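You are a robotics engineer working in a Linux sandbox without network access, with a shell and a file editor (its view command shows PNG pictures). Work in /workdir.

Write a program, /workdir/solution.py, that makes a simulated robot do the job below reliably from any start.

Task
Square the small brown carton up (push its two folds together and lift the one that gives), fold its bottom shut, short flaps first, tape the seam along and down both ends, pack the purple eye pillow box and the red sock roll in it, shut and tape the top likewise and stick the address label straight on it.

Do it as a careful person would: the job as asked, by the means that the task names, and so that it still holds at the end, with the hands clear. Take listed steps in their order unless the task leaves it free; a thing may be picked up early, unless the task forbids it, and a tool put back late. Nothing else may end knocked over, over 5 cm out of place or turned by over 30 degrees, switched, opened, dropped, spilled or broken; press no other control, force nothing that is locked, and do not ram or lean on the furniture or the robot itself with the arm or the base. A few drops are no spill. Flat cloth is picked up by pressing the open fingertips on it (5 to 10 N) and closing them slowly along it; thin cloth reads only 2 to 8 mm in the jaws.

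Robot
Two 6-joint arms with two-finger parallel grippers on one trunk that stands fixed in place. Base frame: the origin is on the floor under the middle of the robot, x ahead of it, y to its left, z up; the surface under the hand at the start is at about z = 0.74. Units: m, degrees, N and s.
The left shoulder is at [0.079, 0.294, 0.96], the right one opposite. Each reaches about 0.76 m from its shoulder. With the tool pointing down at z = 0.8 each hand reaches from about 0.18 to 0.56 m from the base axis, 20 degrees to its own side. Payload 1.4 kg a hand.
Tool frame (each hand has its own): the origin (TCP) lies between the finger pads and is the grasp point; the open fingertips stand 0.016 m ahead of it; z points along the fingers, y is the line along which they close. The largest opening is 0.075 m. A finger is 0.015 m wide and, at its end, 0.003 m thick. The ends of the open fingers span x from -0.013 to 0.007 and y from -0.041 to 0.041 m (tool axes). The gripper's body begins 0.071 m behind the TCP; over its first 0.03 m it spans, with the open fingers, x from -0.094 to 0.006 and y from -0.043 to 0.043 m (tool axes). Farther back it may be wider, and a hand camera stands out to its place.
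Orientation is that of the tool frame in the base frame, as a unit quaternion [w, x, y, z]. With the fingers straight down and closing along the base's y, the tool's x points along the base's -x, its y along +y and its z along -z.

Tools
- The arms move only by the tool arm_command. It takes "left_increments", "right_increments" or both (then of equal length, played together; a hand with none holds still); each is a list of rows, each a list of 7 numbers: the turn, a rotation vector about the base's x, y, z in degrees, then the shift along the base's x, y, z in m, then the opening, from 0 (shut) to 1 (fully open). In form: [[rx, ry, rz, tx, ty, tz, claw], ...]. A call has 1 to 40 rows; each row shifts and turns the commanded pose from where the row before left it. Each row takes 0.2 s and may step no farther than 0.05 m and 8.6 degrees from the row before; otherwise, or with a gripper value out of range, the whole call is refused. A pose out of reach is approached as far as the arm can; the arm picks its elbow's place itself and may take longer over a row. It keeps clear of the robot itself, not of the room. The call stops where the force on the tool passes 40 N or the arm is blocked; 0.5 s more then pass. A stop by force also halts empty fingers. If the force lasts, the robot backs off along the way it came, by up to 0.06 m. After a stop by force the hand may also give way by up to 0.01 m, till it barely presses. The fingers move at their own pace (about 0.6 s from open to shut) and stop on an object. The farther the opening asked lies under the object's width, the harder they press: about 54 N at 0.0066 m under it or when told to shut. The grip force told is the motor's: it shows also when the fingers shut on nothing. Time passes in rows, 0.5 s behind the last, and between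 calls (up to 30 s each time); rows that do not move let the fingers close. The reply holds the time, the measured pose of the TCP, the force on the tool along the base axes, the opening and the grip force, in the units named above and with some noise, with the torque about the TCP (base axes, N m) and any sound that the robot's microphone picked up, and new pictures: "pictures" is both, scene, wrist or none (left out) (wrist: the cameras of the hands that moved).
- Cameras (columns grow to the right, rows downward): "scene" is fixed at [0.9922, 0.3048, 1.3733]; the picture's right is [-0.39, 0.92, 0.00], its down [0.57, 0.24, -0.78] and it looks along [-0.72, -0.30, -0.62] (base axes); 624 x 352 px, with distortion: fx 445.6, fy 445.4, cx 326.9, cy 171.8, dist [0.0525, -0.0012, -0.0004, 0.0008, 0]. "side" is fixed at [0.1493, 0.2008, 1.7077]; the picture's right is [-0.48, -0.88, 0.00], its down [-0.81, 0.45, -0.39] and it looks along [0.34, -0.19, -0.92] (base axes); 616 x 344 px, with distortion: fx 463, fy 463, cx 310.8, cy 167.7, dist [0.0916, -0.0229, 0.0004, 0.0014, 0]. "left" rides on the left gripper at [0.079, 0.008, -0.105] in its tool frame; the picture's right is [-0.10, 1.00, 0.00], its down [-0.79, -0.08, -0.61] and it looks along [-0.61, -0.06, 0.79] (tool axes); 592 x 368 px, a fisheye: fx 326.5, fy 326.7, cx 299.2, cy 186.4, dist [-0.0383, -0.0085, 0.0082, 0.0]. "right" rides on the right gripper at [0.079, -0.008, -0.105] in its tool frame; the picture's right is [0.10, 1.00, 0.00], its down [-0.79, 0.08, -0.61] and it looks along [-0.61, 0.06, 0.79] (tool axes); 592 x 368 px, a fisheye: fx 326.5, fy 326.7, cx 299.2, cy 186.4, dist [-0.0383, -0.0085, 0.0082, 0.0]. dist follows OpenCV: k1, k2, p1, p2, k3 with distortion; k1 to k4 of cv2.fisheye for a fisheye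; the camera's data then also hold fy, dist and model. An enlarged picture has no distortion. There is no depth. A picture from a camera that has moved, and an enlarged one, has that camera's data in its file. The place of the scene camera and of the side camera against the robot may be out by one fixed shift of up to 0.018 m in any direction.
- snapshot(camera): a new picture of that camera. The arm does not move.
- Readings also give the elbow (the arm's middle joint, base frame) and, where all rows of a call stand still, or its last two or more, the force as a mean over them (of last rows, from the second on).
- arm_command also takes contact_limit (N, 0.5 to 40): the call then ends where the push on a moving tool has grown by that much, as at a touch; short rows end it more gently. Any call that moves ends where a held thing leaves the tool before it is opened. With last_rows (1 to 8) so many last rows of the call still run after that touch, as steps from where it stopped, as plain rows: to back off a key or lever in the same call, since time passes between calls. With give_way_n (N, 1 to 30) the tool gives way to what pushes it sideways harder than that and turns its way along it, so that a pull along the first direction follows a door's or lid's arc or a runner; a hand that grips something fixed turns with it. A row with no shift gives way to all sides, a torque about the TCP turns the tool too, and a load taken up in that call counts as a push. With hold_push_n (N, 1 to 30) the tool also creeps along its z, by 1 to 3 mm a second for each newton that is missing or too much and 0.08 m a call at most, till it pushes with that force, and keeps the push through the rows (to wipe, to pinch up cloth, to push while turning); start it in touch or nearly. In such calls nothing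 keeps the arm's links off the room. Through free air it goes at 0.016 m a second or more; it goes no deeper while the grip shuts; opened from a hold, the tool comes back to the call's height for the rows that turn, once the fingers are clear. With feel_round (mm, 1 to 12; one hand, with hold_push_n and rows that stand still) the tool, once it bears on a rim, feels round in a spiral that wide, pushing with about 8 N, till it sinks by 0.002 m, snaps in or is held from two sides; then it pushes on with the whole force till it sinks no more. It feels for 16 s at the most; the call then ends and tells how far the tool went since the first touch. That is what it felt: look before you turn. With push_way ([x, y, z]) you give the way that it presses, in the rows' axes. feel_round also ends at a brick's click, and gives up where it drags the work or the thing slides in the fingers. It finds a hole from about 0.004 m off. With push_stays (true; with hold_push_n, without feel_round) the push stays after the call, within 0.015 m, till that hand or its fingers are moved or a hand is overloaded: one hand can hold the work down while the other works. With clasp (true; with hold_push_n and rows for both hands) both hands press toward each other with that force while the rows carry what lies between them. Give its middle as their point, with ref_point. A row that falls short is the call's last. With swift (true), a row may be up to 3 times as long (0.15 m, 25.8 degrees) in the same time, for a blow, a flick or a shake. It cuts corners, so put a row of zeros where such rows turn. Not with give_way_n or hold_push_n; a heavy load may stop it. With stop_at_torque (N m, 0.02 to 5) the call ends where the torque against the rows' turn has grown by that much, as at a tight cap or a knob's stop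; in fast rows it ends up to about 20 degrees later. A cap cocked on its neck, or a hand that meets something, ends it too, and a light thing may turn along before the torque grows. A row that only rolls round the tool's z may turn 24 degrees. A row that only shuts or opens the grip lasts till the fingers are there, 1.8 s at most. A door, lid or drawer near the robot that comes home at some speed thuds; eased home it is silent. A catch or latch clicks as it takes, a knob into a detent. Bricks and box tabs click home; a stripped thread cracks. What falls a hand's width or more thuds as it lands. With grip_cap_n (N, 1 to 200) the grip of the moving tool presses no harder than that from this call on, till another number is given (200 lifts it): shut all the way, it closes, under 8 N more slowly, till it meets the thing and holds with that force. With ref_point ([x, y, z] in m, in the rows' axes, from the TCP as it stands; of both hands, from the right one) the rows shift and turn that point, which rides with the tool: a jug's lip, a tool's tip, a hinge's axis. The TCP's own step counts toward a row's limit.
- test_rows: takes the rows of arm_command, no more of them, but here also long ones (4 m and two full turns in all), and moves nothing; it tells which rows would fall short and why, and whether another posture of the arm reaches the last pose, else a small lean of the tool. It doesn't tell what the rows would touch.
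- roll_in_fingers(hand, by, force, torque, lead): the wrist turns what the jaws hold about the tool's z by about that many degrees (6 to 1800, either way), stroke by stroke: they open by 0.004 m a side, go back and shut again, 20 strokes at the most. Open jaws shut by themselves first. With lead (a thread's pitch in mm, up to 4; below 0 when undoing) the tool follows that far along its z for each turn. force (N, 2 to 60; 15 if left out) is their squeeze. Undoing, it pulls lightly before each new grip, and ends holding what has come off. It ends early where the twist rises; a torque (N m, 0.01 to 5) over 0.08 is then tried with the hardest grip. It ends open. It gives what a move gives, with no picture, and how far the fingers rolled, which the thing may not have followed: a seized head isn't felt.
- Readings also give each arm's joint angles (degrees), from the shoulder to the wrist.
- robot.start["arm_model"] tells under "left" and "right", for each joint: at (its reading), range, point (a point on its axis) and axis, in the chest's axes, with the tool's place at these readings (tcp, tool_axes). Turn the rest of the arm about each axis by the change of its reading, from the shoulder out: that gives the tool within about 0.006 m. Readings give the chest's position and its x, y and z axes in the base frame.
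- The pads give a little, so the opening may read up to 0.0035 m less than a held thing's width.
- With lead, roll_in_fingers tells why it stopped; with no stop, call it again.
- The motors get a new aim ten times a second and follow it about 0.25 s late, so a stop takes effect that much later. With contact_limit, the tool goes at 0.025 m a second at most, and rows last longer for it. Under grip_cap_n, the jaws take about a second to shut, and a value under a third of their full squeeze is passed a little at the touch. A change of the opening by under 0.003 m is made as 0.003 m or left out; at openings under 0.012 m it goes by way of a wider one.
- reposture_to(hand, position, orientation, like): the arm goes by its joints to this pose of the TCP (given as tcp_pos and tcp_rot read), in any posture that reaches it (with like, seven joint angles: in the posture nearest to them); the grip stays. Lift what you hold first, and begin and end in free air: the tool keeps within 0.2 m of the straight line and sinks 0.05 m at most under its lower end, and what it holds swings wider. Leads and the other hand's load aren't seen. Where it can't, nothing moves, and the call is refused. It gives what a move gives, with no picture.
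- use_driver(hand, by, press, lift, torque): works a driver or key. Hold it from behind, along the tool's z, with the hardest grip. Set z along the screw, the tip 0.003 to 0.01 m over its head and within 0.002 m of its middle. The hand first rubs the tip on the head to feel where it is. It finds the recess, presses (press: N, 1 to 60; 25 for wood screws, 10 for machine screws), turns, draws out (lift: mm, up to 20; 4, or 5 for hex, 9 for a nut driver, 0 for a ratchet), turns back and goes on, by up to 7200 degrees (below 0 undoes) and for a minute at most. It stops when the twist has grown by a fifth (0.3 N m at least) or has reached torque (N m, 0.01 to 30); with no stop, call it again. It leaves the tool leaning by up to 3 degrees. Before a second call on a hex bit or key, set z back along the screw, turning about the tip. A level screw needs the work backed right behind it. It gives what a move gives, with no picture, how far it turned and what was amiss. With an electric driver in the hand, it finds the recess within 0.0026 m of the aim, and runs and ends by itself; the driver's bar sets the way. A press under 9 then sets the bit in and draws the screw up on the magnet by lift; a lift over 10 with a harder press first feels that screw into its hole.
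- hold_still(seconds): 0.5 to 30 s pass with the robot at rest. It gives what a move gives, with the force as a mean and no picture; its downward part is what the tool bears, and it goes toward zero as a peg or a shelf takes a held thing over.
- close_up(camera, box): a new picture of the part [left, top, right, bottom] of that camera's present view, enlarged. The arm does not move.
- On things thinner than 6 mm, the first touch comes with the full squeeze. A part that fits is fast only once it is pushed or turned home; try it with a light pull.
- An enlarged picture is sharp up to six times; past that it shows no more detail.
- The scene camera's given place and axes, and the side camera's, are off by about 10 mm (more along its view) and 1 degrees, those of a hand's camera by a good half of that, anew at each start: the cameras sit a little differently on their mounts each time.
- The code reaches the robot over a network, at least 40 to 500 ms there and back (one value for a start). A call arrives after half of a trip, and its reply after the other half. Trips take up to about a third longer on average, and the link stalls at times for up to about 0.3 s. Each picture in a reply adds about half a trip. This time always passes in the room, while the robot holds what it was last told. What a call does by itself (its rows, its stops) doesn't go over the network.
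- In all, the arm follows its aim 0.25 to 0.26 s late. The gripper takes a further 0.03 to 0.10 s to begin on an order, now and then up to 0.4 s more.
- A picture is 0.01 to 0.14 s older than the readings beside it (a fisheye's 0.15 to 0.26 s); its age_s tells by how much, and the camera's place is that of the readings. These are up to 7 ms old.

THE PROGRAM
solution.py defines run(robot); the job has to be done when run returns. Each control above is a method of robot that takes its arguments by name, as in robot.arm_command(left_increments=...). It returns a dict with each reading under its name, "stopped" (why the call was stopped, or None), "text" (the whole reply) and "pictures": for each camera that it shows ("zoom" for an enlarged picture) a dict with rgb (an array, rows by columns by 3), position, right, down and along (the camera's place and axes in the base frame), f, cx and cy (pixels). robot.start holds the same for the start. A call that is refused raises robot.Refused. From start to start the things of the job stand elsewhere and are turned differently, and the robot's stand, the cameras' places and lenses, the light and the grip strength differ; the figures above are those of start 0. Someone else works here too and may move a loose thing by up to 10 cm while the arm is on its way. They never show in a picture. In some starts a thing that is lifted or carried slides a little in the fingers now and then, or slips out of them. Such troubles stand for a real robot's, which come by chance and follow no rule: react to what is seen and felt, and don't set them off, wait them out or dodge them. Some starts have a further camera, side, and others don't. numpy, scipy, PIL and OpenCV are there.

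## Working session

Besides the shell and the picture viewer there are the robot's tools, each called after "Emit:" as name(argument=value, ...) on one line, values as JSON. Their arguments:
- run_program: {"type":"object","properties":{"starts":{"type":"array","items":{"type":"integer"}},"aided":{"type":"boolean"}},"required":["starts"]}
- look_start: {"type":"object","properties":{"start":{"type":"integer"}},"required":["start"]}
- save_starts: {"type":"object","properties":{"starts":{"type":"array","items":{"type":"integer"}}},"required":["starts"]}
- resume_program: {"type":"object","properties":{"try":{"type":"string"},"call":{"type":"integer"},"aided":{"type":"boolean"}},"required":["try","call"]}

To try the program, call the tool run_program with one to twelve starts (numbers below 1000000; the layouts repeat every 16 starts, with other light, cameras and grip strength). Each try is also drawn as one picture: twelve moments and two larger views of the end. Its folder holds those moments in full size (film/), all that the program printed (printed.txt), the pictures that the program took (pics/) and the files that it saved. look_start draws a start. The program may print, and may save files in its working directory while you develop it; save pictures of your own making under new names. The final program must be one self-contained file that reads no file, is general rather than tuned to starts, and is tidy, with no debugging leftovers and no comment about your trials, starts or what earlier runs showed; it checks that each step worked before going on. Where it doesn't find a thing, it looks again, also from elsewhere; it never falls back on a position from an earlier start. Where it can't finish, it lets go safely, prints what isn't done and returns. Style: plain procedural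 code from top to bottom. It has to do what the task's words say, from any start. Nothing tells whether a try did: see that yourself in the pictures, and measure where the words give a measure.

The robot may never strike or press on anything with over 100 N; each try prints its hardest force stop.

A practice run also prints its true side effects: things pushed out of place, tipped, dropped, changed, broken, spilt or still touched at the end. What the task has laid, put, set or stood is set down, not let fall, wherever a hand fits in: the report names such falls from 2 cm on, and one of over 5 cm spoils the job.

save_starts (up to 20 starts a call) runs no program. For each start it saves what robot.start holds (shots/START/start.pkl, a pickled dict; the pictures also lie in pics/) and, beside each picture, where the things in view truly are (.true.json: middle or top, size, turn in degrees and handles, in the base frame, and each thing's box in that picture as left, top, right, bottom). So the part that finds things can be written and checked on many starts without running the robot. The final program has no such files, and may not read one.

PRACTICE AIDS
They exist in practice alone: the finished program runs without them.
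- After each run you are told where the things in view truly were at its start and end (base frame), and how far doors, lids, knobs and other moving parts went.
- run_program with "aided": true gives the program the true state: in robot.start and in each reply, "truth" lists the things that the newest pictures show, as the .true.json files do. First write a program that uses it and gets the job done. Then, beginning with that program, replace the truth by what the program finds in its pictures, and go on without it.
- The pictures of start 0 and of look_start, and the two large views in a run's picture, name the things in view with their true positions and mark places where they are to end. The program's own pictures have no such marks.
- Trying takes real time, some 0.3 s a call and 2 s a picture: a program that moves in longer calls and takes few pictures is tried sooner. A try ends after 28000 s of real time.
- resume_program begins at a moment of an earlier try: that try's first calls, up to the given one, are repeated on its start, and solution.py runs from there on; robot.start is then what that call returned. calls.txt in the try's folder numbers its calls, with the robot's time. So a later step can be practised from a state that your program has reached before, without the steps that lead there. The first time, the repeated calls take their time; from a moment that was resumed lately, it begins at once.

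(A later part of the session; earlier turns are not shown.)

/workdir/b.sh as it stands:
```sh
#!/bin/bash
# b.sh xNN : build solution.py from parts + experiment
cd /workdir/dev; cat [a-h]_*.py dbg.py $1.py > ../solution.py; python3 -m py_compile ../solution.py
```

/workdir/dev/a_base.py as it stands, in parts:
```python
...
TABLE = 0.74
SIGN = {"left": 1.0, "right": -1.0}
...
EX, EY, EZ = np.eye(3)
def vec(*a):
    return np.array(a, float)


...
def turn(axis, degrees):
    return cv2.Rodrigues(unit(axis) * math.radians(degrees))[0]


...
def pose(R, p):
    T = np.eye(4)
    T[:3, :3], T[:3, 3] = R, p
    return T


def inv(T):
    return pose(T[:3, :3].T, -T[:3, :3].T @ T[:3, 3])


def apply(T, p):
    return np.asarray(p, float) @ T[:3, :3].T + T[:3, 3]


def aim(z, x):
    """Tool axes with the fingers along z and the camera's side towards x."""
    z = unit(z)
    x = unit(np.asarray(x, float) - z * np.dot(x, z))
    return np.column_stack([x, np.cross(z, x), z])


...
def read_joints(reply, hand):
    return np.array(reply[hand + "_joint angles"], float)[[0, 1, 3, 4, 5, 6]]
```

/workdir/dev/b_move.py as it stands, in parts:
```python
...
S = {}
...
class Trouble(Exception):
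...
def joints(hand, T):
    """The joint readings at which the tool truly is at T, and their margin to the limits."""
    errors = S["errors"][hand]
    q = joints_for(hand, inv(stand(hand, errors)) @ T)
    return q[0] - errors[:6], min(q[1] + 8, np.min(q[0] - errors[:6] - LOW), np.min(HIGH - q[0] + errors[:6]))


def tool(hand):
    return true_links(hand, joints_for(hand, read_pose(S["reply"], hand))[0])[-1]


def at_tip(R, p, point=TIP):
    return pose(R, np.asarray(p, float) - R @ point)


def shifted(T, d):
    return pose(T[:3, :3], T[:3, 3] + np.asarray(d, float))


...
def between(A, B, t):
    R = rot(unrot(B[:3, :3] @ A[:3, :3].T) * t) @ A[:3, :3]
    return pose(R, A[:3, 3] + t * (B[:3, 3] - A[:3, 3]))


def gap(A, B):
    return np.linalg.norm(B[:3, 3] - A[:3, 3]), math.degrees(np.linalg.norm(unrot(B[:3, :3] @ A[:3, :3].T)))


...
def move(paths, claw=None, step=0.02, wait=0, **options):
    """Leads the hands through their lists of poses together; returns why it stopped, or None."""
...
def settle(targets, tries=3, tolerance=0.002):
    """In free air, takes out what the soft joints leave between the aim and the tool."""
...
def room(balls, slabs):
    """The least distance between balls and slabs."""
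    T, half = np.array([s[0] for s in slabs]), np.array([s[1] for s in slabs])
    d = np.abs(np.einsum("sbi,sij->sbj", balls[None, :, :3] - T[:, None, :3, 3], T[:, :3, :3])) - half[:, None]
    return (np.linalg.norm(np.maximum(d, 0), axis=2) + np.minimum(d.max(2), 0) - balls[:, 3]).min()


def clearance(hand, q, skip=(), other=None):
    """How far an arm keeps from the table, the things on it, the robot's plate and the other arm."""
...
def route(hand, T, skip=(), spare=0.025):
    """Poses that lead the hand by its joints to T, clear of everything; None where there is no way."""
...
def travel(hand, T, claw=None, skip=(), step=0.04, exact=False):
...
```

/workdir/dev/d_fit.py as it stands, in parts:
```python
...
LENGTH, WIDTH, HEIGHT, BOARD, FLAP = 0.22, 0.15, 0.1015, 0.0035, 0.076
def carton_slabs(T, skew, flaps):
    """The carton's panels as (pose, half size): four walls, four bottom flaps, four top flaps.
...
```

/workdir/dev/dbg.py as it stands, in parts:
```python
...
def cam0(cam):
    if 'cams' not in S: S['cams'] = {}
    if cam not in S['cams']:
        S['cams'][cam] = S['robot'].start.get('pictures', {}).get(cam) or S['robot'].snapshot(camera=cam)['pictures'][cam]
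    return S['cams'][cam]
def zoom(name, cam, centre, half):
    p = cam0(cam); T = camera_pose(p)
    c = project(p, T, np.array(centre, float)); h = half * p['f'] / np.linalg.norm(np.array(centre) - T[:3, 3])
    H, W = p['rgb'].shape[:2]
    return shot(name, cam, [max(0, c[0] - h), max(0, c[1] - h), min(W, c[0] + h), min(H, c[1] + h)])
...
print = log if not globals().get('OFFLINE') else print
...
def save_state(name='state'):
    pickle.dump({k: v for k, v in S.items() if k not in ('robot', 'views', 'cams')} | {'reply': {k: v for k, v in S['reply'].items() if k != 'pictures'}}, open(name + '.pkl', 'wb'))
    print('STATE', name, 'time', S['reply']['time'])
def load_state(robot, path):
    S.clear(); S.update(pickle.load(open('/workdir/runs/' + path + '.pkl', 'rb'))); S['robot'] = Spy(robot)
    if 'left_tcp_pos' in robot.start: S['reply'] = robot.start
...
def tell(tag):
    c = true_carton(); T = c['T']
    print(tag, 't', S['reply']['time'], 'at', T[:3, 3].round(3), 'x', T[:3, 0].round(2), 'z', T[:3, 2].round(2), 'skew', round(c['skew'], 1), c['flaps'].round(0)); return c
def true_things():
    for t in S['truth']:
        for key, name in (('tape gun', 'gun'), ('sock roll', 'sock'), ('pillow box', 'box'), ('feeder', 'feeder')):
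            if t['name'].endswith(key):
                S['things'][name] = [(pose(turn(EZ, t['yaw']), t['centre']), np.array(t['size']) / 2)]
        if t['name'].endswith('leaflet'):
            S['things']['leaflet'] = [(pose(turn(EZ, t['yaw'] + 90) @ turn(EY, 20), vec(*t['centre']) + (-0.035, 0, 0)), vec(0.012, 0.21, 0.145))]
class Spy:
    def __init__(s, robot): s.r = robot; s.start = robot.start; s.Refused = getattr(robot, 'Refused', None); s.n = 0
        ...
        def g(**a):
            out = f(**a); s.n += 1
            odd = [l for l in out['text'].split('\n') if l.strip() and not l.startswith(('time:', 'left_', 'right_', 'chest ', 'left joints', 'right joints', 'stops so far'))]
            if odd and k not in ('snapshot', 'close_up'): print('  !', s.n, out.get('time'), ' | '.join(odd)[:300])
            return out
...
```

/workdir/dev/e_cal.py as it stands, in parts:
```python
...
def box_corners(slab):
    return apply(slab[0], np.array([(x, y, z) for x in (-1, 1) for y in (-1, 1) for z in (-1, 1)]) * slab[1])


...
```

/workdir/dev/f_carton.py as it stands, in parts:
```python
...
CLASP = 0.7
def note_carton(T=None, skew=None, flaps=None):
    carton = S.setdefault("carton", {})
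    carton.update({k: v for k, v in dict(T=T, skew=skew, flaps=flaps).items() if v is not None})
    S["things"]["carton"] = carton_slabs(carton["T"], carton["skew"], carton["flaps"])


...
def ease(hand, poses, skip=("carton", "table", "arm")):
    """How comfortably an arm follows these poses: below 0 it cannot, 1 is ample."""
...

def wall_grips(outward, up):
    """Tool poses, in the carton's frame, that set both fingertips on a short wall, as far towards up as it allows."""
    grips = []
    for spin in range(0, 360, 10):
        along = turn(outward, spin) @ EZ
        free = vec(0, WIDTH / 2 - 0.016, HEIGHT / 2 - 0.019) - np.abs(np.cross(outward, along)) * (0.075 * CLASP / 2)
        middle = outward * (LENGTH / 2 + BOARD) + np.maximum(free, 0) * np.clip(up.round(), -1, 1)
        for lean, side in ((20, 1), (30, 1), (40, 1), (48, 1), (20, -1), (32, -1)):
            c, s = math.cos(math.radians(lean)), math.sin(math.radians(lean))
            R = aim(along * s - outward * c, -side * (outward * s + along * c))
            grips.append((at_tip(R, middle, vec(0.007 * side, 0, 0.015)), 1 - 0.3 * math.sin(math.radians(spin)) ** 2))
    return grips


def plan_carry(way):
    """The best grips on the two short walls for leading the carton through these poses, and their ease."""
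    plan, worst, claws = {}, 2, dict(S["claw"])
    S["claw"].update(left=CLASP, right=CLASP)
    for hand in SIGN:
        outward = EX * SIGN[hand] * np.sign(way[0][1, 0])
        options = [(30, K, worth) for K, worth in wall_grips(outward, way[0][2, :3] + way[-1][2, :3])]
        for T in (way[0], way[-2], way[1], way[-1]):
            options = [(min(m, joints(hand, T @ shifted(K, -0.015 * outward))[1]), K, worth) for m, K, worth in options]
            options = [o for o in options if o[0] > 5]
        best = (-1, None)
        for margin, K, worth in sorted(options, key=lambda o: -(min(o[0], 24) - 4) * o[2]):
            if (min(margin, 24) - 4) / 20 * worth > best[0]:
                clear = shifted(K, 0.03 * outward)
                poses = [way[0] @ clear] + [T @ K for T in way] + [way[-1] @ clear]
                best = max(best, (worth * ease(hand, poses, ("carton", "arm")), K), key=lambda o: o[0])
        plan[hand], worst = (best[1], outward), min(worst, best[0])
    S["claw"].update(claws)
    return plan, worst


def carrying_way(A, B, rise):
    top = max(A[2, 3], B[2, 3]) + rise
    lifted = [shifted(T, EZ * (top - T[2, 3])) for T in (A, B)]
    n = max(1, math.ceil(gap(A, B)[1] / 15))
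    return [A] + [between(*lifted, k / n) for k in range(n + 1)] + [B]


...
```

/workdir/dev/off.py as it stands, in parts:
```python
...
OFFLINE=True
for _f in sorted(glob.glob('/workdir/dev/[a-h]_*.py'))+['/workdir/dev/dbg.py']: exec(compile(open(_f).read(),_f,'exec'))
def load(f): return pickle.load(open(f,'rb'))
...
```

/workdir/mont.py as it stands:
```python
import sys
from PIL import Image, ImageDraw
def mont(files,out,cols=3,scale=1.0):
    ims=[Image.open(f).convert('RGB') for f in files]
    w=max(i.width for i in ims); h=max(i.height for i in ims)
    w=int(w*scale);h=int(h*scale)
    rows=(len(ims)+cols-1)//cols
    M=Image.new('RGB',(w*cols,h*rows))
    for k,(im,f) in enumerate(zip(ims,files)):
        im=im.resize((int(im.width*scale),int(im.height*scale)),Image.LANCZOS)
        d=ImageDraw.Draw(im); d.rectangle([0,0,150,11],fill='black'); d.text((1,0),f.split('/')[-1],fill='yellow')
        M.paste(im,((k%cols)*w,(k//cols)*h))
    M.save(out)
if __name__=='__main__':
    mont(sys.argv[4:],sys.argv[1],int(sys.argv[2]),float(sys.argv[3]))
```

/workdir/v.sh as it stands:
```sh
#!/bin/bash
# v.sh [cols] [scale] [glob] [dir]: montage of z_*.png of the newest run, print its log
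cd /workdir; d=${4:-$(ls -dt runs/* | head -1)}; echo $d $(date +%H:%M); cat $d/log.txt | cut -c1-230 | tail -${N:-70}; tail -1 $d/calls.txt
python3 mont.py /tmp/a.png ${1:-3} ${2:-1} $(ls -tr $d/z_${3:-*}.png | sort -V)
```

View /tmp/a.png

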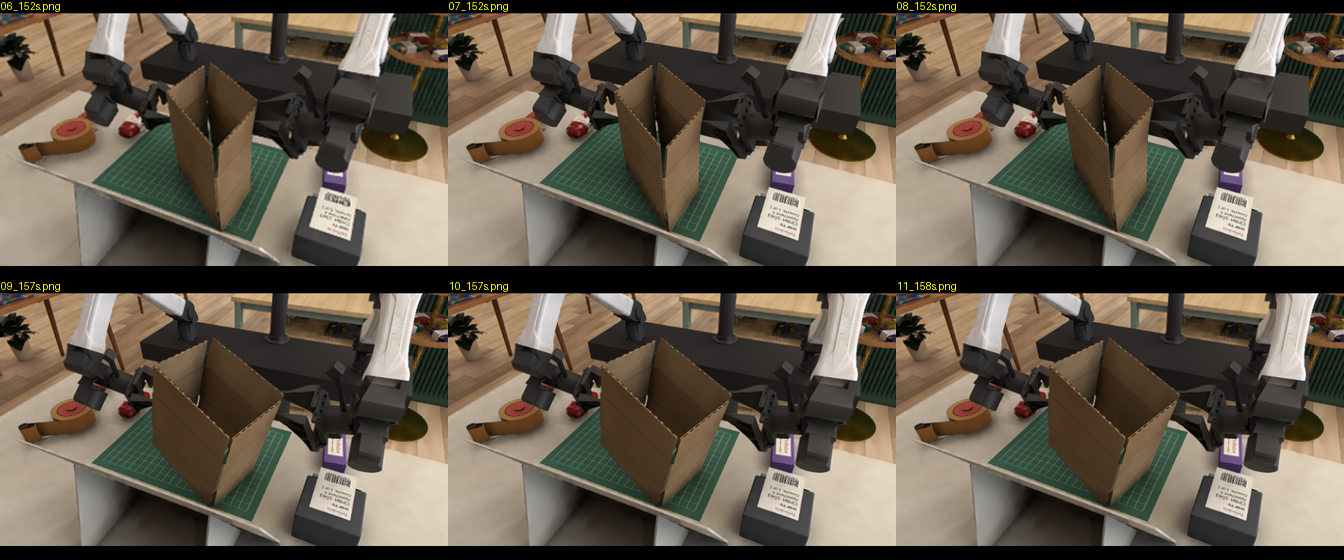

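```bash
cd /workdir; cat > dev/x14.py <<'EOF'
def rel(tag):
    c=tell(tag); T=c['T']
    for h in SIGN:
        M=inv(T)@tool(h); w=S['reply'][h+'_grip_width']/2
        print('    ',h[0],(apply(M,[(0.007,-w,0.015),(0.007,w,0.015)])*1000).round(0).tolist(),'err',((tool(h)[:3,3]-S['goal'][h][:3,3])*1000).round(0),round(gap(tool(h),S['goal'][h])[1],1),'F',S['reply'][h+'_wrist_force'])
def run(robot):
    load_state(robot,'019_start0/state'); cam0('scene'); c=S['carton']
    A=c['T']; B=pose(np.column_stack([EY,EX,-EZ]),(0.40,0.0,TABLE+HEIGHT/2+FLAP))
    way=carrying_way(A,B,0.045); plan,e=plan_carry(way); squeeze=0.011
    def grips(T, out):
        return {hand: T @ shifted(K, out * outward) for hand, (K, outward) in plan.items()}
    for hand, T in grips(way[0], 0.03).items():
        travel(hand, T, CLASP)
    move(grips(way[0], 0.012), step=0.012)
    settle(grips(way[0], 0.012)); rel('pre')
    move(grips(way[0], -squeeze), step=0.006, wait=2); rel('clasp')
    for k,T in enumerate(way[1:-1]):
        move(grips(T,-squeeze),step=0.014); rel(k)
        if k%2==0: zoom(k,'scene',T[:3,3],0.25)
    move(grips(shifted(way[-1], -0.008 * EZ), -squeeze), step=0.005, wait=1); rel('down')
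    move(grips(way[-1], 0.01), step=0.008)
    move(grips(way[-1], 0.03)); c=tell('flipped'); note_carton(**c); save_state()
EOF
./b.sh x14
```

```text
(no output)
```

Emit:
resume_program(try="019_start0", call=61, aided=true)

```text
start 0: the program ran to its end; ended at 170 s after 48 calls; force stops 0; side effects: mail carton back top is still touched; picture: runs/022_start0/film.png
truly, at the start (base frame, m): small brown carton middle [0.44, 0.015, 0.742], turned -90.0 degrees; purple eye pillow box middle [0.338, 0.28, 0.758], turned -84.0 degrees; small brown carton inside top [0.395, 0.015, 0.818], turned -90.0 degrees; red sock roll middle [0.37, -0.32, 0.76], turned -86.0 degrees; address label middle [0.52, 0.305, 0.815], turned -90.0 degrees; small brown carton back bottom flap middle [0.351, -0.135, 0.751], turned to 0.0 degrees (shut 90.0, open 0.0); small brown carton back wall middle [0.44, -0.135, 0.751], turned to 178.0 degrees (shut 90.0, open 0.0); small brown carton front bottom flap middle [0.351, 0.015, 0.742], turned to 0.0 degrees (shut 90.0, open 0.0); small brown carton left bottom flap middle [0.355, 0.05, 0.748], turned to 0.0 degrees (shut 90.0, open 0.0); small brown carton left wall middle [0.44, 0.05, 0.748], turned to 2.0 degrees (shut 90.0, open 0.0); label feeder middle [0.546, 0.305, 0.777], turned -90.0 degrees; small brown carton back top flap middle [0.529, -0.135, 0.751], turned to 0.0 degrees (shut 90.0, open 0.0); small brown carton right top flap middle [0.525, -0.17, 0.744], turned to -0.0 degrees (shut 90.0, open 0.0); small brown carton left top flap middle [0.525, 0.05, 0.748], turned to 0.0 degrees (shut 90.0, open 0.0); small brown carton front top flap middle [0.529, 0.015, 0.742], turned to 0.0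 degrees (shut 90.0, open 0.0); red tape gun middle [0.459, -0.448, 0.769], turned 5.0 degrees
truly, at the end (base frame, m): small brown carton middle [0.401, 0.044, 0.747], turned -76.0 degrees; purple eye pillow box middle [0.337, 0.283, 0.758], turned -81.0 degrees; small brown carton inside top [0.365, 0.036, 0.827], turned -76.0 degrees; red sock roll middle [0.37, -0.32, 0.76], turned -86.0 degrees; address label middle [0.52, 0.305, 0.815], turned -90.0 degrees; small brown carton left wall middle [0.382, 0.15, 0.823], turned to 86.4 degrees (shut 90.0, open 0.0); small brown carton right wall middle [0.435, -0.067, 0.823], turned to 86.4 degrees (shut 90.0, open 0.0); small brown carton left top flap middle [0.465, 0.169, 0.815], turned to 1.4 degrees (shut 90.0, open 0.0); small brown carton back wall middle [0.417, 0.039, 0.899], turned to 93.6 degrees (shut 90.0, open 0.0); small brown carton back top flap middle [0.502, 0.06, 0.888], turned to 4.1 degrees (shut 90.0, open 0.0); small brown carton right bottom flap middle [0.353, -0.087, 0.831], turned to 0.0 degrees (shut 90.0, open 0.0); small brown carton right top flap middle [0.517, -0.047, 0.815], turned to -0.0 degrees (shut 90.0, open 0.0); small brown carton left bottom flap middle [0.3, 0.131, 0.831], turned to -0.0 degrees (shut 90.0, open 0.0); small brown carton back bottom flap middle [0.331, 0.018, 0.907], turned to 0.2 degrees (shut 90.0, open 0.0); small brown carton front top flap middle [0.487, 0.065, 0.742], turned to 5.3 degrees (shut 90.0, open 0.0); small brown carton front bottom flap middle [0.315, 0.024, 0.755], turned to 0.7 degrees (shut 90.0, open 0.0)
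truly, parts that move: small brown carton back bottom flap turns from 90 (shut) to 0 (open) degrees: 0 at the start, 0 to 0.2 on the way, 0.2 at the end; small brown carton back wall turns from 90 (shut) to 0 (open) degrees: 178 at the start, 89.5 to 178 on the way, 93.6 at the end; small brown carton front bottom flap turns from 90 (shut) to 0 (open) degrees: 0 at the start, 0 to 0.7 on the way, 0.7 at the end; small brown carton left bottom flap turns from 90 (shut) to 0 (open) degrees: 0 at the start, 0 to 0 on the way, -0 at the end; small brown carton left wall turns from 90 (shut) to 0 (open) degrees: 2 at the start, 2 to 90.5 on the way, 86.4 at the end; small brown carton back top flap turns from 90 (shut) to 0 (open) degrees: 0 at the start, 0 to 4.1 on the way, 4.1 at the end; small brown carton right top flap turns from 90 (shut) to 0 (open) degrees: -0 at the start, -0 to -0 on the way, -0 at the end; small brown carton left top flap turns from 90 (shut) to 0 (open) degrees: 0 at the start, 0 to 1.4 on the way, 1.4 at the end
```

```bash
cd /workdir; ./v.sh 4 0.7
```

```text
runs/022_start0 21:23
pre t 141.4 at [0.433 0.017 0.819] x [-0.02  1.    0.  ] z [ 1.    0.02 -0.  ] skew 87.6 [ 0. -0.  0.  0.  0.  1.  0. -0.]
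     l [[128.0, 46.0, -20.0], [127.0, -1.0, -46.0]] err [-15.  -3. -12.] 9.4 F [0.8, -1.6, -2.4]
     r [[-120.0, 12.0, -34.0], [-121.0, 57.0, -8.0]] err [-1.  1. -2.] 0.3 F [2.0, 0.1, -1.4]
clasp t 143.8 at [0.442 0.021 0.819] x [-0.02  1.   -0.  ] z [1.   0.02 0.  ] skew 90.2 [ 0. -0.  0.  0.  0.  1.  0. -0.]
     l [[113.0, 50.0, -19.0], [112.0, 3.0, -43.0]] err [-4.  9. -8.] 7.7 F [0.2, 6.4, 2.0]
     r [[-111.0, 14.0, -34.0], [-112.0, 60.0, -8.0]] err [  7. -10.   1.] 2.2 F [-0.1, -5.8, 1.2]
0 t 146.5 at [0.44 0.02 0.9 ] x [-0.02  1.   -0.02] z [ 0.99  0.02 -0.1 ] skew 90.5 [ 0. -0.  0.  0.  0.  1.  0. -0.]
     l [[112.0, 51.0, -23.0], [112.0, 2.0, -43.0]] err [ -6.   8. -18.] 9.3 F [1.7, 5.5, -4.9]
     r [[-110.0, 14.0, -34.0], [-112.0, 62.0, -12.0]] err [  6. -10.  -6.] 2.4 F [0.2, -4.8, -4.2]
1 t 148.9 at [0.4   0.044 0.819] x [-0.24  0.97  0.  ] z [0.97 0.24 0.  ] skew 80.8 [ 1. -0.  0.  0.  1.  1.  0. -0.]
     l [[70.0, 135.0, 39.0], [77.0, 95.0, 5.0]] err [-12.   0. -17.] 8.3 F [-1.0, -0.7, -1.9]
     r [[-127.0, 106.0, -29.0], [-136.0, 144.0, 6.0]] err [ 0. -2. -8.] 1.5 F [-0.3, 0.0, -2.4]
2 t 150.9 at [0.4   0.044 0.819] x [-0.24  0.97  0.  ] z [0.97 0.24 0.  ] skew 80.8 [ 1. -0.  0.  0.  1.  1.  0. -0.]
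     l [[67.0, 135.0, 44.0], [75.0, 104.0, 2.0]] err [-14.   1. -15.] 8.3 F [-1.5, 0.0, -1.4]
     r [[-127.0, 114.0, -31.0], [-137.0, 144.0, 11.0]] err [-2.  1. -5.] 0.6 F [-1.8, 1.3, -1.4]
3 t 153.4 at [0.4   0.044 0.819] x [-0.24  0.97  0.  ] z [0.97 0.24 0.  ] skew 80.8 [ 1. -0.  0.  0.  1.  1.  0. -0.]
     l [[61.0, 137.0, 51.0], [71.0, 115.0, 4.0]] err [-13.   0.  -8.] 7.8 F [-4.3, -1.2, 0.1]
     r [[-129.0, 125.0, -31.0], [-140.0, 145.0, 16.0]] err [-3.  2.  2.] 1.1 F [-4.4, 1.6, 1.1]
4 t 155.4 at [0.4   0.044 0.819] x [-0.24  0.97  0.  ] z [0.97 0.24 0.  ] skew 80.8 [ 1. -0.  0.  0.  1.  1.  0. -0.]
     l [[57.0, 128.0, 55.0], [68.0, 118.0, 5.0]] err [-13.   1.  -9.] 7.7 F [-5.9, -0.6, 0.2]
     r [[-132.0, 127.0, -30.0], [-145.0, 135.0, 20.0]] err [-4.  2.  1.] 1.0 F [-4.8, 1.7, 0.7]
5 t 157.9 at [0.4   0.044 0.819] x [-0.24  0.97  0.  ] z [0.97 0.24 0.  ] skew 80.8 [ 1. -0.  0.  0.  1.  1.  0. -0.]
     l [[54.0, 118.0, 59.0], [65.0, 119.0, 7.0]] err [-13.   1. -10.] 7.7 F [-4.5, 0.3, 0.4]
     r [[-135.0, 129.0, -28.0], [-148.0, 125.0, 23.0]] err [-3.  2.  2.] 0.9 F [-5.5, 2.9, 0.5]
6 t 160.0 at [0.4   0.044 0.819] x [-0.24  0.97  0.  ] z [0.97 0.24 0.  ] skew 80.8 [ 1. -0.  0.  0.  1.  1.  0. -0.]
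     l [[52.0, 106.0, 58.0], [63.0, 119.0, 8.0]] err [-15.   2. -10.] 7.6 F [-4.0, -0.4, 1.2]
     r [[-139.0, 129.0, -26.0], [-151.0, 114.0, 23.0]] err [-3.  2.  2.] 0.9 F [-4.7, 2.8, 1.0]
7 t 162.5 at [0.4   0.044 0.819] x [-0.24  0.97  0.  ] z [0.97 0.24 0.  ] skew 80.8 [ 1. -0.  0.  0.  1.  1.  0. -0.]
     l [[49.0, 94.0, 57.0], [59.0, 119.0, 11.0]] err [-14.   2.  -9.] 7.6 F [-4.8, -0.7, 0.7]
     r [[-142.0, 127.0, -24.0], [-153.0, 101.0, 21.0]] err [-3.  3.  2.] 1.0 F [0.2, -0.4, -0.4]
down t 166.1 at [0.406 0.046 0.822] x [-0.23  0.97 -0.  ] z [ 0.97  0.23 -0.07] skew 73.7 [ 1. -0.  0.  0.  4.  1.  3. -0.]
     l [[36.0, 87.0, 57.0], [47.0, 104.0, 8.0]] err [-0. -7. 32.] 7.7 F [-0.2, -2.1, 9.3]
     r [[-145.0, 82.0, -31.0], [-156.0, 59.0, 15.0]] err [ 3.  1. 16.] 1.2 F [-0.7, -0.4, 4.2]
flipped t 168.9 at [0.408 0.046 0.823] x [-0.23  0.97 -0.  ] z [ 0.97  0.23 -0.09] skew 86.4 [ 1. -0.  0.  0.  5.  1.  4. -0.]
STATE state time 168.9
109 169.4 s snapshot
```

View /tmp/a.png

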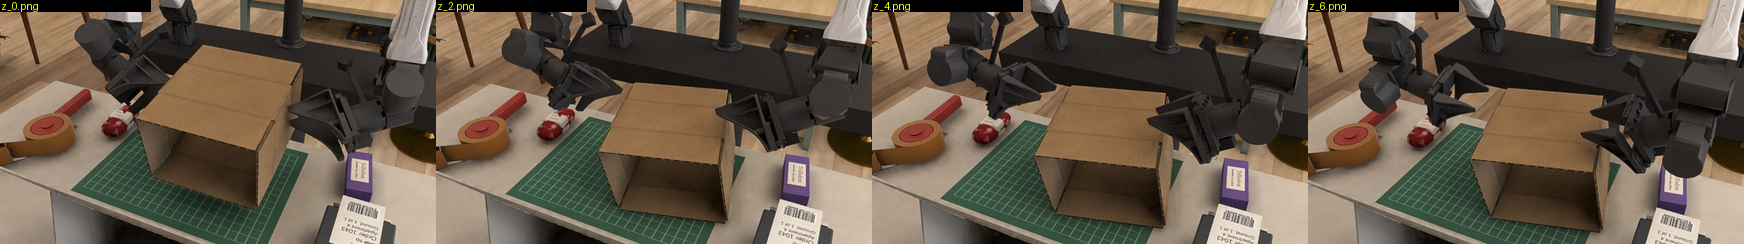

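```bash
cd /workdir; cat > dev/x15.py <<'EOF'
def jd(tag,h,T):
    print(tag,h,'want',joints(h,T)[0].round(1),'is',read_joints(S['reply'],h).round(1),'F',S['reply'][h+'_wrist_force'],S['reply'][h+'_moment'])
def run(robot):
    load_state(robot,'019_start0/state'); cam0('scene'); c=S['carton']; print(S['errors'])
    A=c['T']; B=pose(np.column_stack([EY,EX,-EZ]),(0.40,0.0,TABLE+HEIGHT/2+FLAP))
    way=carrying_way(A,B,0.045); plan,e=plan_carry(way)
    K,o=plan['left']; T=A@shifted(K,0.03*o)
    jd('start','left',S['goal']['left'])
    for dz in (0.1,0.06,0.03,0.0):
        P=shifted(T,(0,0,dz)); S['claw']['left']=CLASP
        move({'left':route('left',P)},step=0.04); jd(dz,'left',P); print(S['reply']['text'][-300:].replace('\n',' | '))
        settle({'left':P},1); jd(dz,'left',P)
    zoom(0,'scene',T[:3,3]+(0,0.1,0),0.2); zoom(1,'side',T[:3,3]+(0,0.1,0),0.2)
EOF
./b.sh x15
```

```text
(no output)
```

Emit:
resume_program(try="019_start0", call=61)

```text
start 0: the program ran to its end; ended at 140 s after 12 calls; force stops 0; side effects: none; picture: runs/023_start0/film.png
truly, at the start (base frame, m): small brown carton middle [0.44, 0.015, 0.742], turned -90.0 degrees; purple eye pillow box middle [0.338, 0.28, 0.758], turned -84.0 degrees; small brown carton inside top [0.395, 0.015, 0.818], turned -90.0 degrees; red sock roll middle [0.37, -0.32, 0.76], turned -86.0 degrees; address label middle [0.52, 0.305, 0.815], turned -90.0 degrees; small brown carton back bottom flap middle [0.351, -0.135, 0.751], turned to 0.0 degrees (shut 90.0, open 0.0); small brown carton back wall middle [0.44, -0.135, 0.751], turned to 178.0 degrees (shut 90.0, open 0.0); small brown carton front bottom flap middle [0.351, 0.015, 0.742], turned to 0.0 degrees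 (shut 90.0, open 0.0); small brown carton left bottom flap middle [0.355, 0.05, 0.748], turned to 0.0 degrees (shut 90.0, open 0.0); small brown carton left wall middle [0.44, 0.05, 0.748], turned to 2.0 degrees (shut 90.0, open 0.0); label feeder middle [0.546, 0.305, 0.777], turned -90.0 degrees; small brown carton back top flap middle [0.529, -0.135, 0.751], turned to 0.0 degrees (shut 90.0, open 0.0); small brown carton right top flap middle [0.525, -0.17, 0.744], turned to -0.0 degrees (shut 90.0, open 0.0); small brown carton left top flap middle [0.525, 0.05, 0.748], turned to 0.0 degrees (shut 90.0, open 0.0); small brown carton front top flap middle [0.529, 0.015, 0.742], turned to 0.0 degrees (shut 90.0, open 0.0); red tape gun middle [0.459, -0.448, 0.769], turned 5.0 degrees
truly, at the end (base frame, m): small brown carton middle [0.435, 0.021, 0.742], turned -90.0 degrees; purple eye pillow box middle [0.338, 0.28, 0.758], turned -84.0 degrees; small brown carton inside top [0.39, 0.021, 0.818], turned -90.0 degrees; red sock roll middle [0.37, -0.32, 0.76], turned -86.0 degrees; address label middle [0.52, 0.305, 0.815], turned -90.0 degrees; small brown carton left wall middle [0.435, 0.133, 0.819], turned to 90.5 degrees (shut 90.0, open 0.0); small brown carton left bottom flap middle [0.351, 0.134, 0.819], turned to -0.0 degrees (shut 90.0, open 0.0); small brown carton left top flap middle [0.52, 0.132, 0.819], turned to 1.3 degrees (shut 90.0, open 0.0); small brown carton back wall middle [0.435, 0.022, 0.895], turned to 89.5 degrees (shut 90.0, open 0.0); small brown carton right wall middle [0.434, -0.09, 0.819], turned to 90.5 degrees (shut 90.0, open 0.0); small brown carton back bottom flap middle [0.346, 0.023, 0.895], turned to 0.0 degrees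 (shut 90.0, open 0.0); small brown carton right bottom flap middle [0.349, -0.09, 0.819], turned to -0.0 degrees (shut 90.0, open 0.0); small brown carton right top flap middle [0.519, -0.091, 0.819], turned to -0.0 degrees (shut 90.0, open 0.0); small brown carton back top flap middle [0.524, 0.022, 0.895], turned to 0.0 degrees (shut 90.0, open 0.0); label feeder middle [0.546, 0.305, 0.777], turned -90.0 degrees; small brown carton front bottom flap middle [0.346, 0.021, 0.742], turned to 0.3 degrees (shut 90.0, open 0.0)
truly, parts that move: small brown carton back bottom flap turns from 90 (shut) to 0 (open) degrees: 0 at the start, 0 to 0 on the way, 0 at the end; small brown carton back wall turns from 90 (shut) to 0 (open) degrees: 178 at the start, 89.5 to 178 on the way, 89.5 at the end; small brown carton front bottom flap turns from 90 (shut) to 0 (open) degrees: 0 at the start, 0 to 0.3 on the way, 0.3 at the end; small brown carton left bottom flap turns from 90 (shut) to 0 (open) degrees: 0 at the start, 0 to 0 on the way, -0 at the end; small brown carton left wall turns from 90 (shut) to 0 (open) degrees: 2 at the start, 2 to 90.5 on the way, 90.5 at the end; small brown carton back top flap turns from 90 (shut) to 0 (open) degrees: 0 at the start, 0 to 0 on the way, 0 at the end; small brown carton right top flap turns from 90 (shut) to 0 (open) degrees: -0 at the start, -0 to -0 on the way, -0 at the end; small brown carton left top flap turns from 90 (shut) to 0 (open) degrees: 0 at the start, 0 to 1.3 on the way, 1.3 at the end
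```

```bash
cd /workdir; ./v.sh 2 1
```

```text
runs/023_start0 21:24
{'left': array([ 0.5028,  0.5856,  0.8489, -1.8903,  0.4094, -0.0311,  0.2894, -1.26  , -0.0537, -4.7499,  0.8642, -2.5146, -0.3346, -0.1311, -0.2316,  0.701 ,  6.5435,  0.8762]), 'right': array([ -0.4901,   0.1494,   0.491 ,   1.
start left want [ 0.7 37.  78.7 65.2 54.3  1.6] is [ 0.9 38.2 78.9 64.9 54.3  1.7] F [0.0, -1.5, -1.8] [0.06, -0.04, 0.03]
0.1 left want [ -8.9  19.7 138.4 -39.4  21.6  82.4] is [ -8.7  21.2 138.3 -40.8  22.1  82.7] F [3.3, 0.4, -3.1] [0.03, 0.07, 0.11]
dth: 0.0071 | right_finger_force: 0.1 | right_joint angles: [-5.0, 35.5, 0.0, 81.1, 67.5, 46.8, -9.5] | right_elbow: [0.2332, -0.315, 1.1749] | left joints allow a turn about the tool's z of: [200.0, -30.0] | chest position: [0.00
0.1 left want [ -8.9  19.7 138.4 -39.4  21.6  82.4] is [ -8.8  20.  138.7 -41.   21.5  83.2] F [2.6, -0.3, -1.7] [0.04, -0.02, 0.07]
0.06 left want [ -8.9  28.9 139.5 -49.8  21.6  82.4] is [ -8.8  27.9 139.8 -51.2  21.5  83.5] F [-0.4, 0.6, 3.0] [0.03, 0.06, 0.04]
dth: 0.0071 | right_finger_force: 0.0 | right_joint angles: [-5.0, 35.5, 0.0, 81.1, 67.5, 46.8, -9.5] | right_elbow: [0.2332, -0.315, 1.1749] | left joints allow a turn about the tool's z of: [200.0, -30.0] | chest position: [0.00
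0.06 left want [ -8.9  28.9 139.5 -49.8  21.6  82.4] is [ -8.9  29.2 139.7 -50.   21.2  82.4] F [-0.9, -0.7, 1.6] [0.01, 0.02, 0.04]
0.03 left want [ -8.9  36.4 139.1 -57.   21.6  82.4] is [ -8.9  36.8 139.5 -56.2  21.1  82.3] F [-4.1, -0.1, 4.0] [0.03, 0.13, 0.1]
dth: 0.0071 | right_finger_force: 0.2 | right_joint angles: [-5.0, 35.6, 0.0, 81.1, 67.5, 46.8, -9.5] | right_elbow: [0.2332, -0.315, 1.1749] | left joints allow a turn about the tool's z of: [200.0, -30.0] | chest position: [0.00
0.03 left want [ -8.9  36.4 139.1 -57.   21.6  82.4] is [ -8.9  37.1 139.3 -58.5  21.2  82.8] F [-2.4, -0.3, 2.0] [-0.01, 0.04, -0.04]
0.0 left want [ -8.9  44.2 137.8 -63.4  21.6  82.4] is [ -8.9  44.5 138.1 -64.8  21.2  82.8] F [-2.7, 0.8, 2.9] [-0.06, 0.08, 0.0]
dth: 0.0071 | right_finger_force: 0.0 | right_joint angles: [-5.0, 35.6, 0.0, 81.0, 67.5, 46.8, -9.5] | right_elbow: [0.2332, -0.315, 1.1749] | left joints allow a turn about the tool's z of: [200.0, -30.0] | chest position: [0.00
0.0 left want [ -8.9  44.2 137.8 -63.4  21.6  82.4] is [ -8.9  44.7 137.4 -63.5  21.3  82.3] F [-1.0, -0.4, -0.6] [-0.03, -0.03, -0.03]
73 140.3 s close_up
```

View /tmp/a.png

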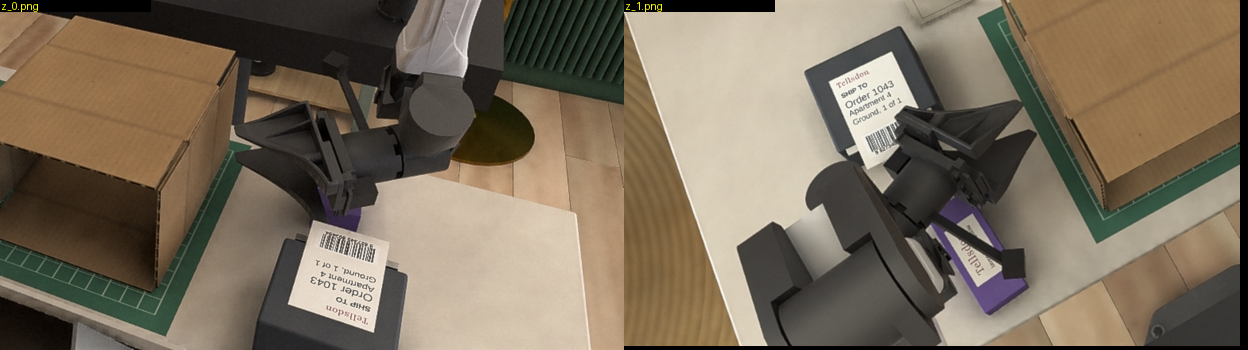

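```bash
cd /workdir; python3 - <<'EOF'
p='dev/f_carton.py'; s=open(p).read()
a=s.index('def wall_grips')
s=s[:a]+'''def wall_grips(outward, up):
    """Tool poses, in the carton's frame, that set both fingertips on a short wall, and how safely each holds."""
    grips = []
    for spin in range(0, 360, 10):
        along = turn(outward, spin) @ EZ
        free = vec(0, WIDTH / 2 - 0.022, HEIGHT / 2 - 0.024) - np.abs(np.cross(outward, along)) * (0.075 * CLASP / 2)
        higher = np.maximum(free, 0) * np.clip(up.round(), -1, 1)
        for lean, side in ((20, 1), (30, 1), (40, 1), (48, 1), (20, -1), (32, -1)):
            c, s = math.cos(math.radians(lean)), math.sin(math.radians(lean))
            R = aim(along * s - outward * c, -side * (outward * s + along * c))
            for share in (0, 1):
                K = at_tip(R, outward * (LENGTH / 2 + BOARD) + share * higher, vec(0.007 * side, 0, 0.015))
                grips.append((K, 1 - 0.2 * math.sin(math.radians(spin)) ** 2 - 0.15 * share))
    return grips


def carton_room(T):
    """How far the carton, at this pose, keeps from the other things."""
    points = np.vstack([box_corners(slab) for slab in carton_slabs(T, 90, S["carton"]["flaps"])])
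    return room(np.c_[points, np.zeros(len(points))], [s for name, thing in S["things"].items() if name != "carton" for s in thing])


def plan_carry(way):
    """The best grips on the two short walls for leading the carton through these poses, and their ease."""
    plan, worst, claws = {}, min(carton_room(T) for T in way[1:]) / 0.02, dict(S["claw"])
    S["claw"].update(left=CLASP, right=CLASP)
    for hand in SIGN:
        outward = EX * SIGN[hand] * np.sign(way[0][1, 0])
        options = [(30, K, worth) for K, worth in wall_grips(outward, way[0][2, :3] + way[-1][2, :3])]
        for T in (way[0], way[-2], way[1], way[-1]):
            options = [(min(m, joints(hand, T @ shifted(K, -0.015 * outward))[1]), K, worth) for m, K, worth in options]
            options = [o for o in options if o[0] > 5]
        best = (-1, None)
        for margin, K, worth in sorted(options, key=lambda o: -(min(o[0], 24) - 4) * o[2]):
            if (min(margin, 24) - 4) / 20 * worth > best[0]:
                clear = shifted(K, 0.03 * outward)
                poses = [way[0] @ clear, way[-1] @ clear]
                rating = min(ease(hand, [T], ("carton", "arm")) for T in poses)
                if worth * rating > best[0]:
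                    rating = min(rating, ease(hand, [T @ K for T in way], ("carton", "arm")))
                    best = max(best, (worth * rating, K), key=lambda o: o[0])
        plan[hand], worst = (best[1], outward), min(worst, best[0])
    S["claw"].update(claws)
    return worst, way, plan


def resting(R, x, y):
    """The carton's pose on the table at x, y, turned so."""
    corners = np.vstack([box_corners(slab) for slab in carton_slabs(pose(R, (0, 0, 0)), 90, S["carton"]["flaps"])])
    return pose(R, (x, y, TABLE - corners[:, 2].min()))


def squared_to(R, yaw):
    """R set flat on its nearest side, with the carton's length turned by yaw from across the robot."""
    now = math.degrees(math.atan2(-R[0, 0] * np.sign(R[1, 0]), abs(R[1, 0])))
    return turn(EZ, yaw) @ (turn(EZ, -now) @ R).round()


def carrying_way(A, B):
    n = max(1, math.ceil(gap(A, B)[1] / 15))
    turning = [between(A, B, k / n) for k in range(n + 1)]
    top = max(resting(T[:3, :3], 0, 0)[2, 3] for T in turning) + 0.022
    return [A] + [shifted(T, EZ * (top - T[2, 3])) for T in turning] + [B]


def carry(way, plan, squeeze=0.016):
    """Clasps the carton between both hands, leads it through the poses and sets it down at the last."""
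    def grips(T, out):
        return {hand: T @ shifted(K, out * outward) for hand, (K, outward) in plan.items()}

    for hand, T in grips(way[0], 0.03).items():
        reach(hand, T, CLASP)
    move(grips(way[0], 0.012), step=0.012)
    settle(grips(way[0], 0.012))
    move(grips(way[0], -squeeze), step=0.006, wait=2)
    rel("clasp")
    held = [grips(T, -squeeze) for T in way[1:-1] + [shifted(way[-1], 0.015 * EZ)]]
    move({hand: [g[hand] for g in held] for hand in SIGN}, step=0.014)
    rel("carried")
    move(grips(shifted(way[-1], -0.006 * EZ), -squeeze), step=0.005, wait=1)
    rel("down")
    move(grips(way[-1], 0.008), step=0.008)
    move(grips(way[-1], 0.03))
    note_carton(way[-1], 90)


def spots_on_mat(xs, ys):
    return [(S["mat"][0] + x, S["mat"][1] + y) for x in xs for y in ys]


def shift_carton(yaw, x, y):
    T = S["carton"]["T"]
    rating, way, plan = plan_carry(carrying_way(T, resting(squared_to(T[:3, :3], yaw), x, y)))
    print("shift", yaw, x, y, rating)
    if rating < 0:
        raise Trouble("the carton cannot be taken where it stands")
    carry(way, plan)


def tip_over():
    """Turns the carton by a quarter, so that the side that faces the robot comes to the top."""
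    def plan_from(A):
        R = turn(EY, 90) @ squared_to(A[:3, :3], 0)
        ends = [resting(R, max(S["mat"][0] - 0.05, A[0, 3] - back), A[1, 3]) for back in (0.02, 0.06)]
        return max((plan_carry(carrying_way(A, B)) for B in ends), key=lambda p: p[0])

    rating, way, plan = plan_from(S["carton"]["T"])
    print("here", rating)
    if rating < 0.65:
        R = squared_to(S["carton"]["T"][:3, :3], 0)
        places = [(plan_from(resting(R, *p))[0] - abs(p[1] - S["mat"][1]), p) for p in spots_on_mat((-0.02, 0.02), (-0.06, -0.03, 0, 0.03, 0.06))]
        print(np.array([(r, *p) for r, p in places]).round(2).tolist())
        if max(places)[0] > rating + 0.1:
            shift_carton(0, *max(places)[1])
            see_carton()
            rating, way, plan = plan_from(S["carton"]["T"])
    print("tip", rating)
    if rating < 0:
        raise Trouble("there is no room to turn the carton over")
    carry(way, plan)
    see_carton()
'''
open(p,'w').write(s)
p='dev/b_move.py'; s=open(p).read()
s+='''

def reach(hand, T, claw=None, skip=()):
    """Travels to T; where things are near, by way of a pose over it from which the hand comes down slowly."""
    over = shifted(T, 0.05 * EZ)
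    if clearance(hand, joints(hand, T)[0], ("carton", "arm")) < 0.05 and joints(hand, over)[1] > 4:
        travel(hand, over, claw, skip)
        move({hand: T}, step=0.012)
    else:
        travel(hand, T, claw, skip)
'''
open(p,'w').write(s)
p='dev/dbg.py'; s=open(p).read()
s+='''def rel(tag):
    c=tell(tag); T=c['T']
    for h in SIGN:
        M=inv(T)@tool(h); w=S['reply'][h+'_grip_width']/2
        print('    ',h[0],(apply(M,[(0.007,-w,0.015),(0.007,w,0.015)])*1000).round(0).astype(int).tolist(),'err',((tool(h)[:3,3]-S['goal'][h][:3,3])*1000).round(0),round(gap(tool(h),S['goal'][h])[1],1),'F',S['reply'][h+'_wrist_force'])
def see_carton():
    note_carton(**tell('see')); true_things()
'''
s=s.replace("""                S['things'][name] = [(pose(turn(EZ, t['yaw']), t['centre']), np.array(t['size']) / 2)]
""","""                S['things'][name] = [(pose(turn(EZ, t['yaw']), t['centre']), np.array(t['size']) / 2)]
        if t['name'].endswith('address label') and t['centre'][2] < 0.82:
            S['things']['label'] = [(pose(turn(EZ, t['yaw']), t['centre']), vec(0.038, 0.057, 0.002))]
""")
open(p,'w').write(s)
EOF
cat > dev/x16.py <<'EOF'
def run(robot):
    load_state(robot,'019_start0/state'); cam0('scene'); S['mat']=(0.44,-0.055); see_carton()
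    t=time.time(); tip_over(); print(time.time()-t); save_state(); zoom(0,'scene',S['carton']['T'][:3,3],0.3)
EOF
./b.sh x16
```

```text
(no output)
```

Emit:
resume_program(try="019_start0", call=61, aided=true)

```text
start 0: the program ran to its end; ended at 163 s after 25 calls; force stops 0; side effects: mail carton back top is still touched; picture: runs/024_start0/film.png
truly, at the start (base frame, m): small brown carton middle [0.44, 0.015, 0.742], turned -90.0 degrees; purple eye pillow box middle [0.338, 0.28, 0.758], turned -84.0 degrees; small brown carton inside top [0.395, 0.015, 0.818], turned -90.0 degrees; red sock roll middle [0.37, -0.32, 0.76], turned -86.0 degrees; address label middle [0.52, 0.305, 0.815], turned -90.0 degrees; small brown carton back bottom flap middle [0.351, -0.135, 0.751], turned to 0.0 degrees (shut 90.0, open 0.0); small brown carton back wall middle [0.44, -0.135, 0.751], turned to 178.0 degrees (shut 90.0, open 0.0); small brown carton front bottom flap middle [0.351, 0.015, 0.742], turned to 0.0 degrees (shut 90.0, open 0.0); small brown carton left bottom flap middle [0.355, 0.05, 0.748], turned to 0.0 degrees (shut 90.0, open 0.0); small brown carton left wall middle [0.44, 0.05, 0.748], turned to 2.0 degrees (shut 90.0, open 0.0); label feeder middle [0.546, 0.305, 0.777], turned -90.0 degrees; small brown carton back top flap middle [0.529, -0.135, 0.751], turned to 0.0 degrees (shut 90.0, open 0.0); small brown carton right top flap middle [0.525, -0.17, 0.744], turned to -0.0 degrees (shut 90.0, open 0.0); small brown carton left top flap middle [0.525, 0.05, 0.748], turned to 0.0 degrees (shut 90.0, open 0.0); small brown carton front top flap middle [0.529, 0.015, 0.742], turned to 0.0 degrees (shut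 90.0, open 0.0); red tape gun middle [0.459, -0.448, 0.769], turned 5.0 degrees
truly, at the end (base frame, m): small brown carton middle [0.419, 0.003, 0.746], turned -106.0 degrees; purple eye pillow box middle [0.338, 0.28, 0.758], turned -84.0 degrees; red sock roll middle [0.37, -0.32, 0.76], turned -86.0 degrees; address label middle [0.52, 0.305, 0.815], turned -90.0 degrees; small brown carton left bottom flap middle [0.369, 0.115, 0.828], turned to -0.5 degrees (shut 90.0, open 0.0); small brown carton back wall middle [0.421, -0.034, 0.895], turned to 103.6 degrees (shut 90.0, open 0.0); small brown carton back top flap middle [0.506, -0.058, 0.885], turned to 3.6 degrees (shut 90.0, open 0.0); small brown carton right wall middle [0.389, -0.124, 0.82], turned to 76.4 degrees (shut 90.0, open 0.0); small brown carton left wall middle [0.45, 0.092, 0.821], turned to 76.4 degrees (shut 90.0, open 0.0); small brown carton right top flap middle [0.471, -0.146, 0.813], turned to 0.4 degrees (shut 90.0, open 0.0); small brown carton back bottom flap middle [0.336, -0.01, 0.901], turned to 1.6 degrees (shut 90.0, open 0.0); small brown carton right bottom flap middle [0.308, -0.101, 0.827], turned to -0.0 degrees (shut 90.0, open 0.0); small brown carton left top flap middle [0.531, 0.068, 0.814], turned to 1.3 degrees (shut 90.0, open 0.0); label feeder middle [0.546, 0.305, 0.777], turned -90.0 degrees; small brown carton front bottom flap middle [0.333, 0.027, 0.753], turned to 0.6 degrees (shut 90.0, open 0.0); small brown carton front top flap middle [0.504, -0.021, 0.742], turned to 4.7 degrees (shut 90.0, open 0.0)
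truly, parts that move: small brown carton back bottom flap turns from 90 (shut) to 0 (open) degrees: 0 at the start, 0 to 2.3 on the way, 1.6 at the end; small brown carton back wall turns from 90 (shut) to 0 (open) degrees: 178 at the start, 88.4 to 178 on the way, 103.6 at the end; small brown carton front bottom flap turns from 90 (shut) to 0 (open) degrees: 0 at the start, 0 to 0.6 on the way, 0.6 at the end; small brown carton left bottom flap turns from 90 (shut) to 0 (open) degrees: 0 at the start, -0.5 to 0 on the way, -0.5 at the end; small brown carton left wall turns from 90 (shut) to 0 (open) degrees: 2 at the start, 2 to 91.6 on the way, 76.4 at the end; small brown carton back top flap turns from 90 (shut) to 0 (open) degrees: 0 at the start, 0 to 3.6 on the way, 3.6 at the end; small brown carton right top flap turns from 90 (shut) to 0 (open) degrees: -0 at the start, -0 to 0.4 on the way, 0.4 at the end; small brown carton left top flap turns from 90 (shut) to 0 (open) degrees: 0 at the start, 0 to 1.3 on the way, 1.3 at the end
```

```bash
cd /workdir; ./v.sh 2 1; python3 mont.py /tmp/a.png 3 0.7 $(ls $(ls -dt runs/* | head -1)/film/* | tail -6)
```

```text
runs/024_start0 21:26
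see t 129.7 at [0.435 0.021 0.819] x [ 0.01  1.   -0.  ] z [ 1.   -0.01 -0.  ] skew 90.5 [ 0. -0.  0. -0.  0.  1.  0. -0.]
here 0.28021527392390455
[[-0.91, 0.42, -0.12], [0.01, 0.42, -0.08], [-0.22, 0.42, -0.06], [0.13, 0.42, -0.02], [0.09, 0.42, 0.0], [-0.97, 0.46, -0.12], [0.04, 0.46, -0.08], [0.22, 0.46, -0.06], [0.31, 0.46, -0.02], [0.12, 0.46, 0.0]]
tip 0.28021527392390455
clasp t 148.4 at [0.447 0.021 0.819] x [ 0.01  1.   -0.  ] z [ 1.   -0.01  0.  ] skew 90.0 [ 0. -0.  0. -0.  0.  1.  0. -0.]
     l [[111, 53, -11], [111, 3, -29]] err [10. 14. -0.] 3.3 F [1.6, 7.3, 0.2]
     r [[-111, 8, -28], [-111, 54, -2]] err [ 10. -13.   1.] 2.8 F [-2.5, -7.9, 1.7]
carried t 156.5 at [0.422 0.002 0.82 ] x [ 0.28  0.96 -0.  ] z [ 0.96 -0.28 -0.04] skew 91.1 [ 1.  0.  0. -0.  2.  1.  1.  0.]
     l [[118, 75, -15], [104, 91, -63]] err [-0.  0.  5.] 0.3 F [-3.1, -1.0, 1.0]
     r [[-76, 119, 1], [-62, 98, 47]] err [ 9.  5. 32.] 5.1 F [0.2, 0.7, 6.2]
down t 159.0 at [0.423 0.002 0.821] x [ 0.28  0.96 -0.  ] z [ 0.96 -0.28 -0.06] skew 91.6 [ 1.  0.  2. -0.  3.  1.  3.  0.]
     l [[119, 71, -14], [105, 86, -63]] err [ 3.  0. 23.] 2.9 F [0.1, 1.5, 4.7]
     r [[-75, 118, 1], [-61, 98, 47]] err [13.  4. 51.] 7.9 F [-3.6, -1.2, 11.4]
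see t 162.1 at [0.425 0.001 0.823] x [0.27 0.96 0.  ] z [ 0.96 -0.27 -0.08] skew 76.4 [ 1. -0.  2. -0.  5.  1.  4.  0.]
31.719369649887085
STATE state time 162.1
86 162.8 s close_up
```

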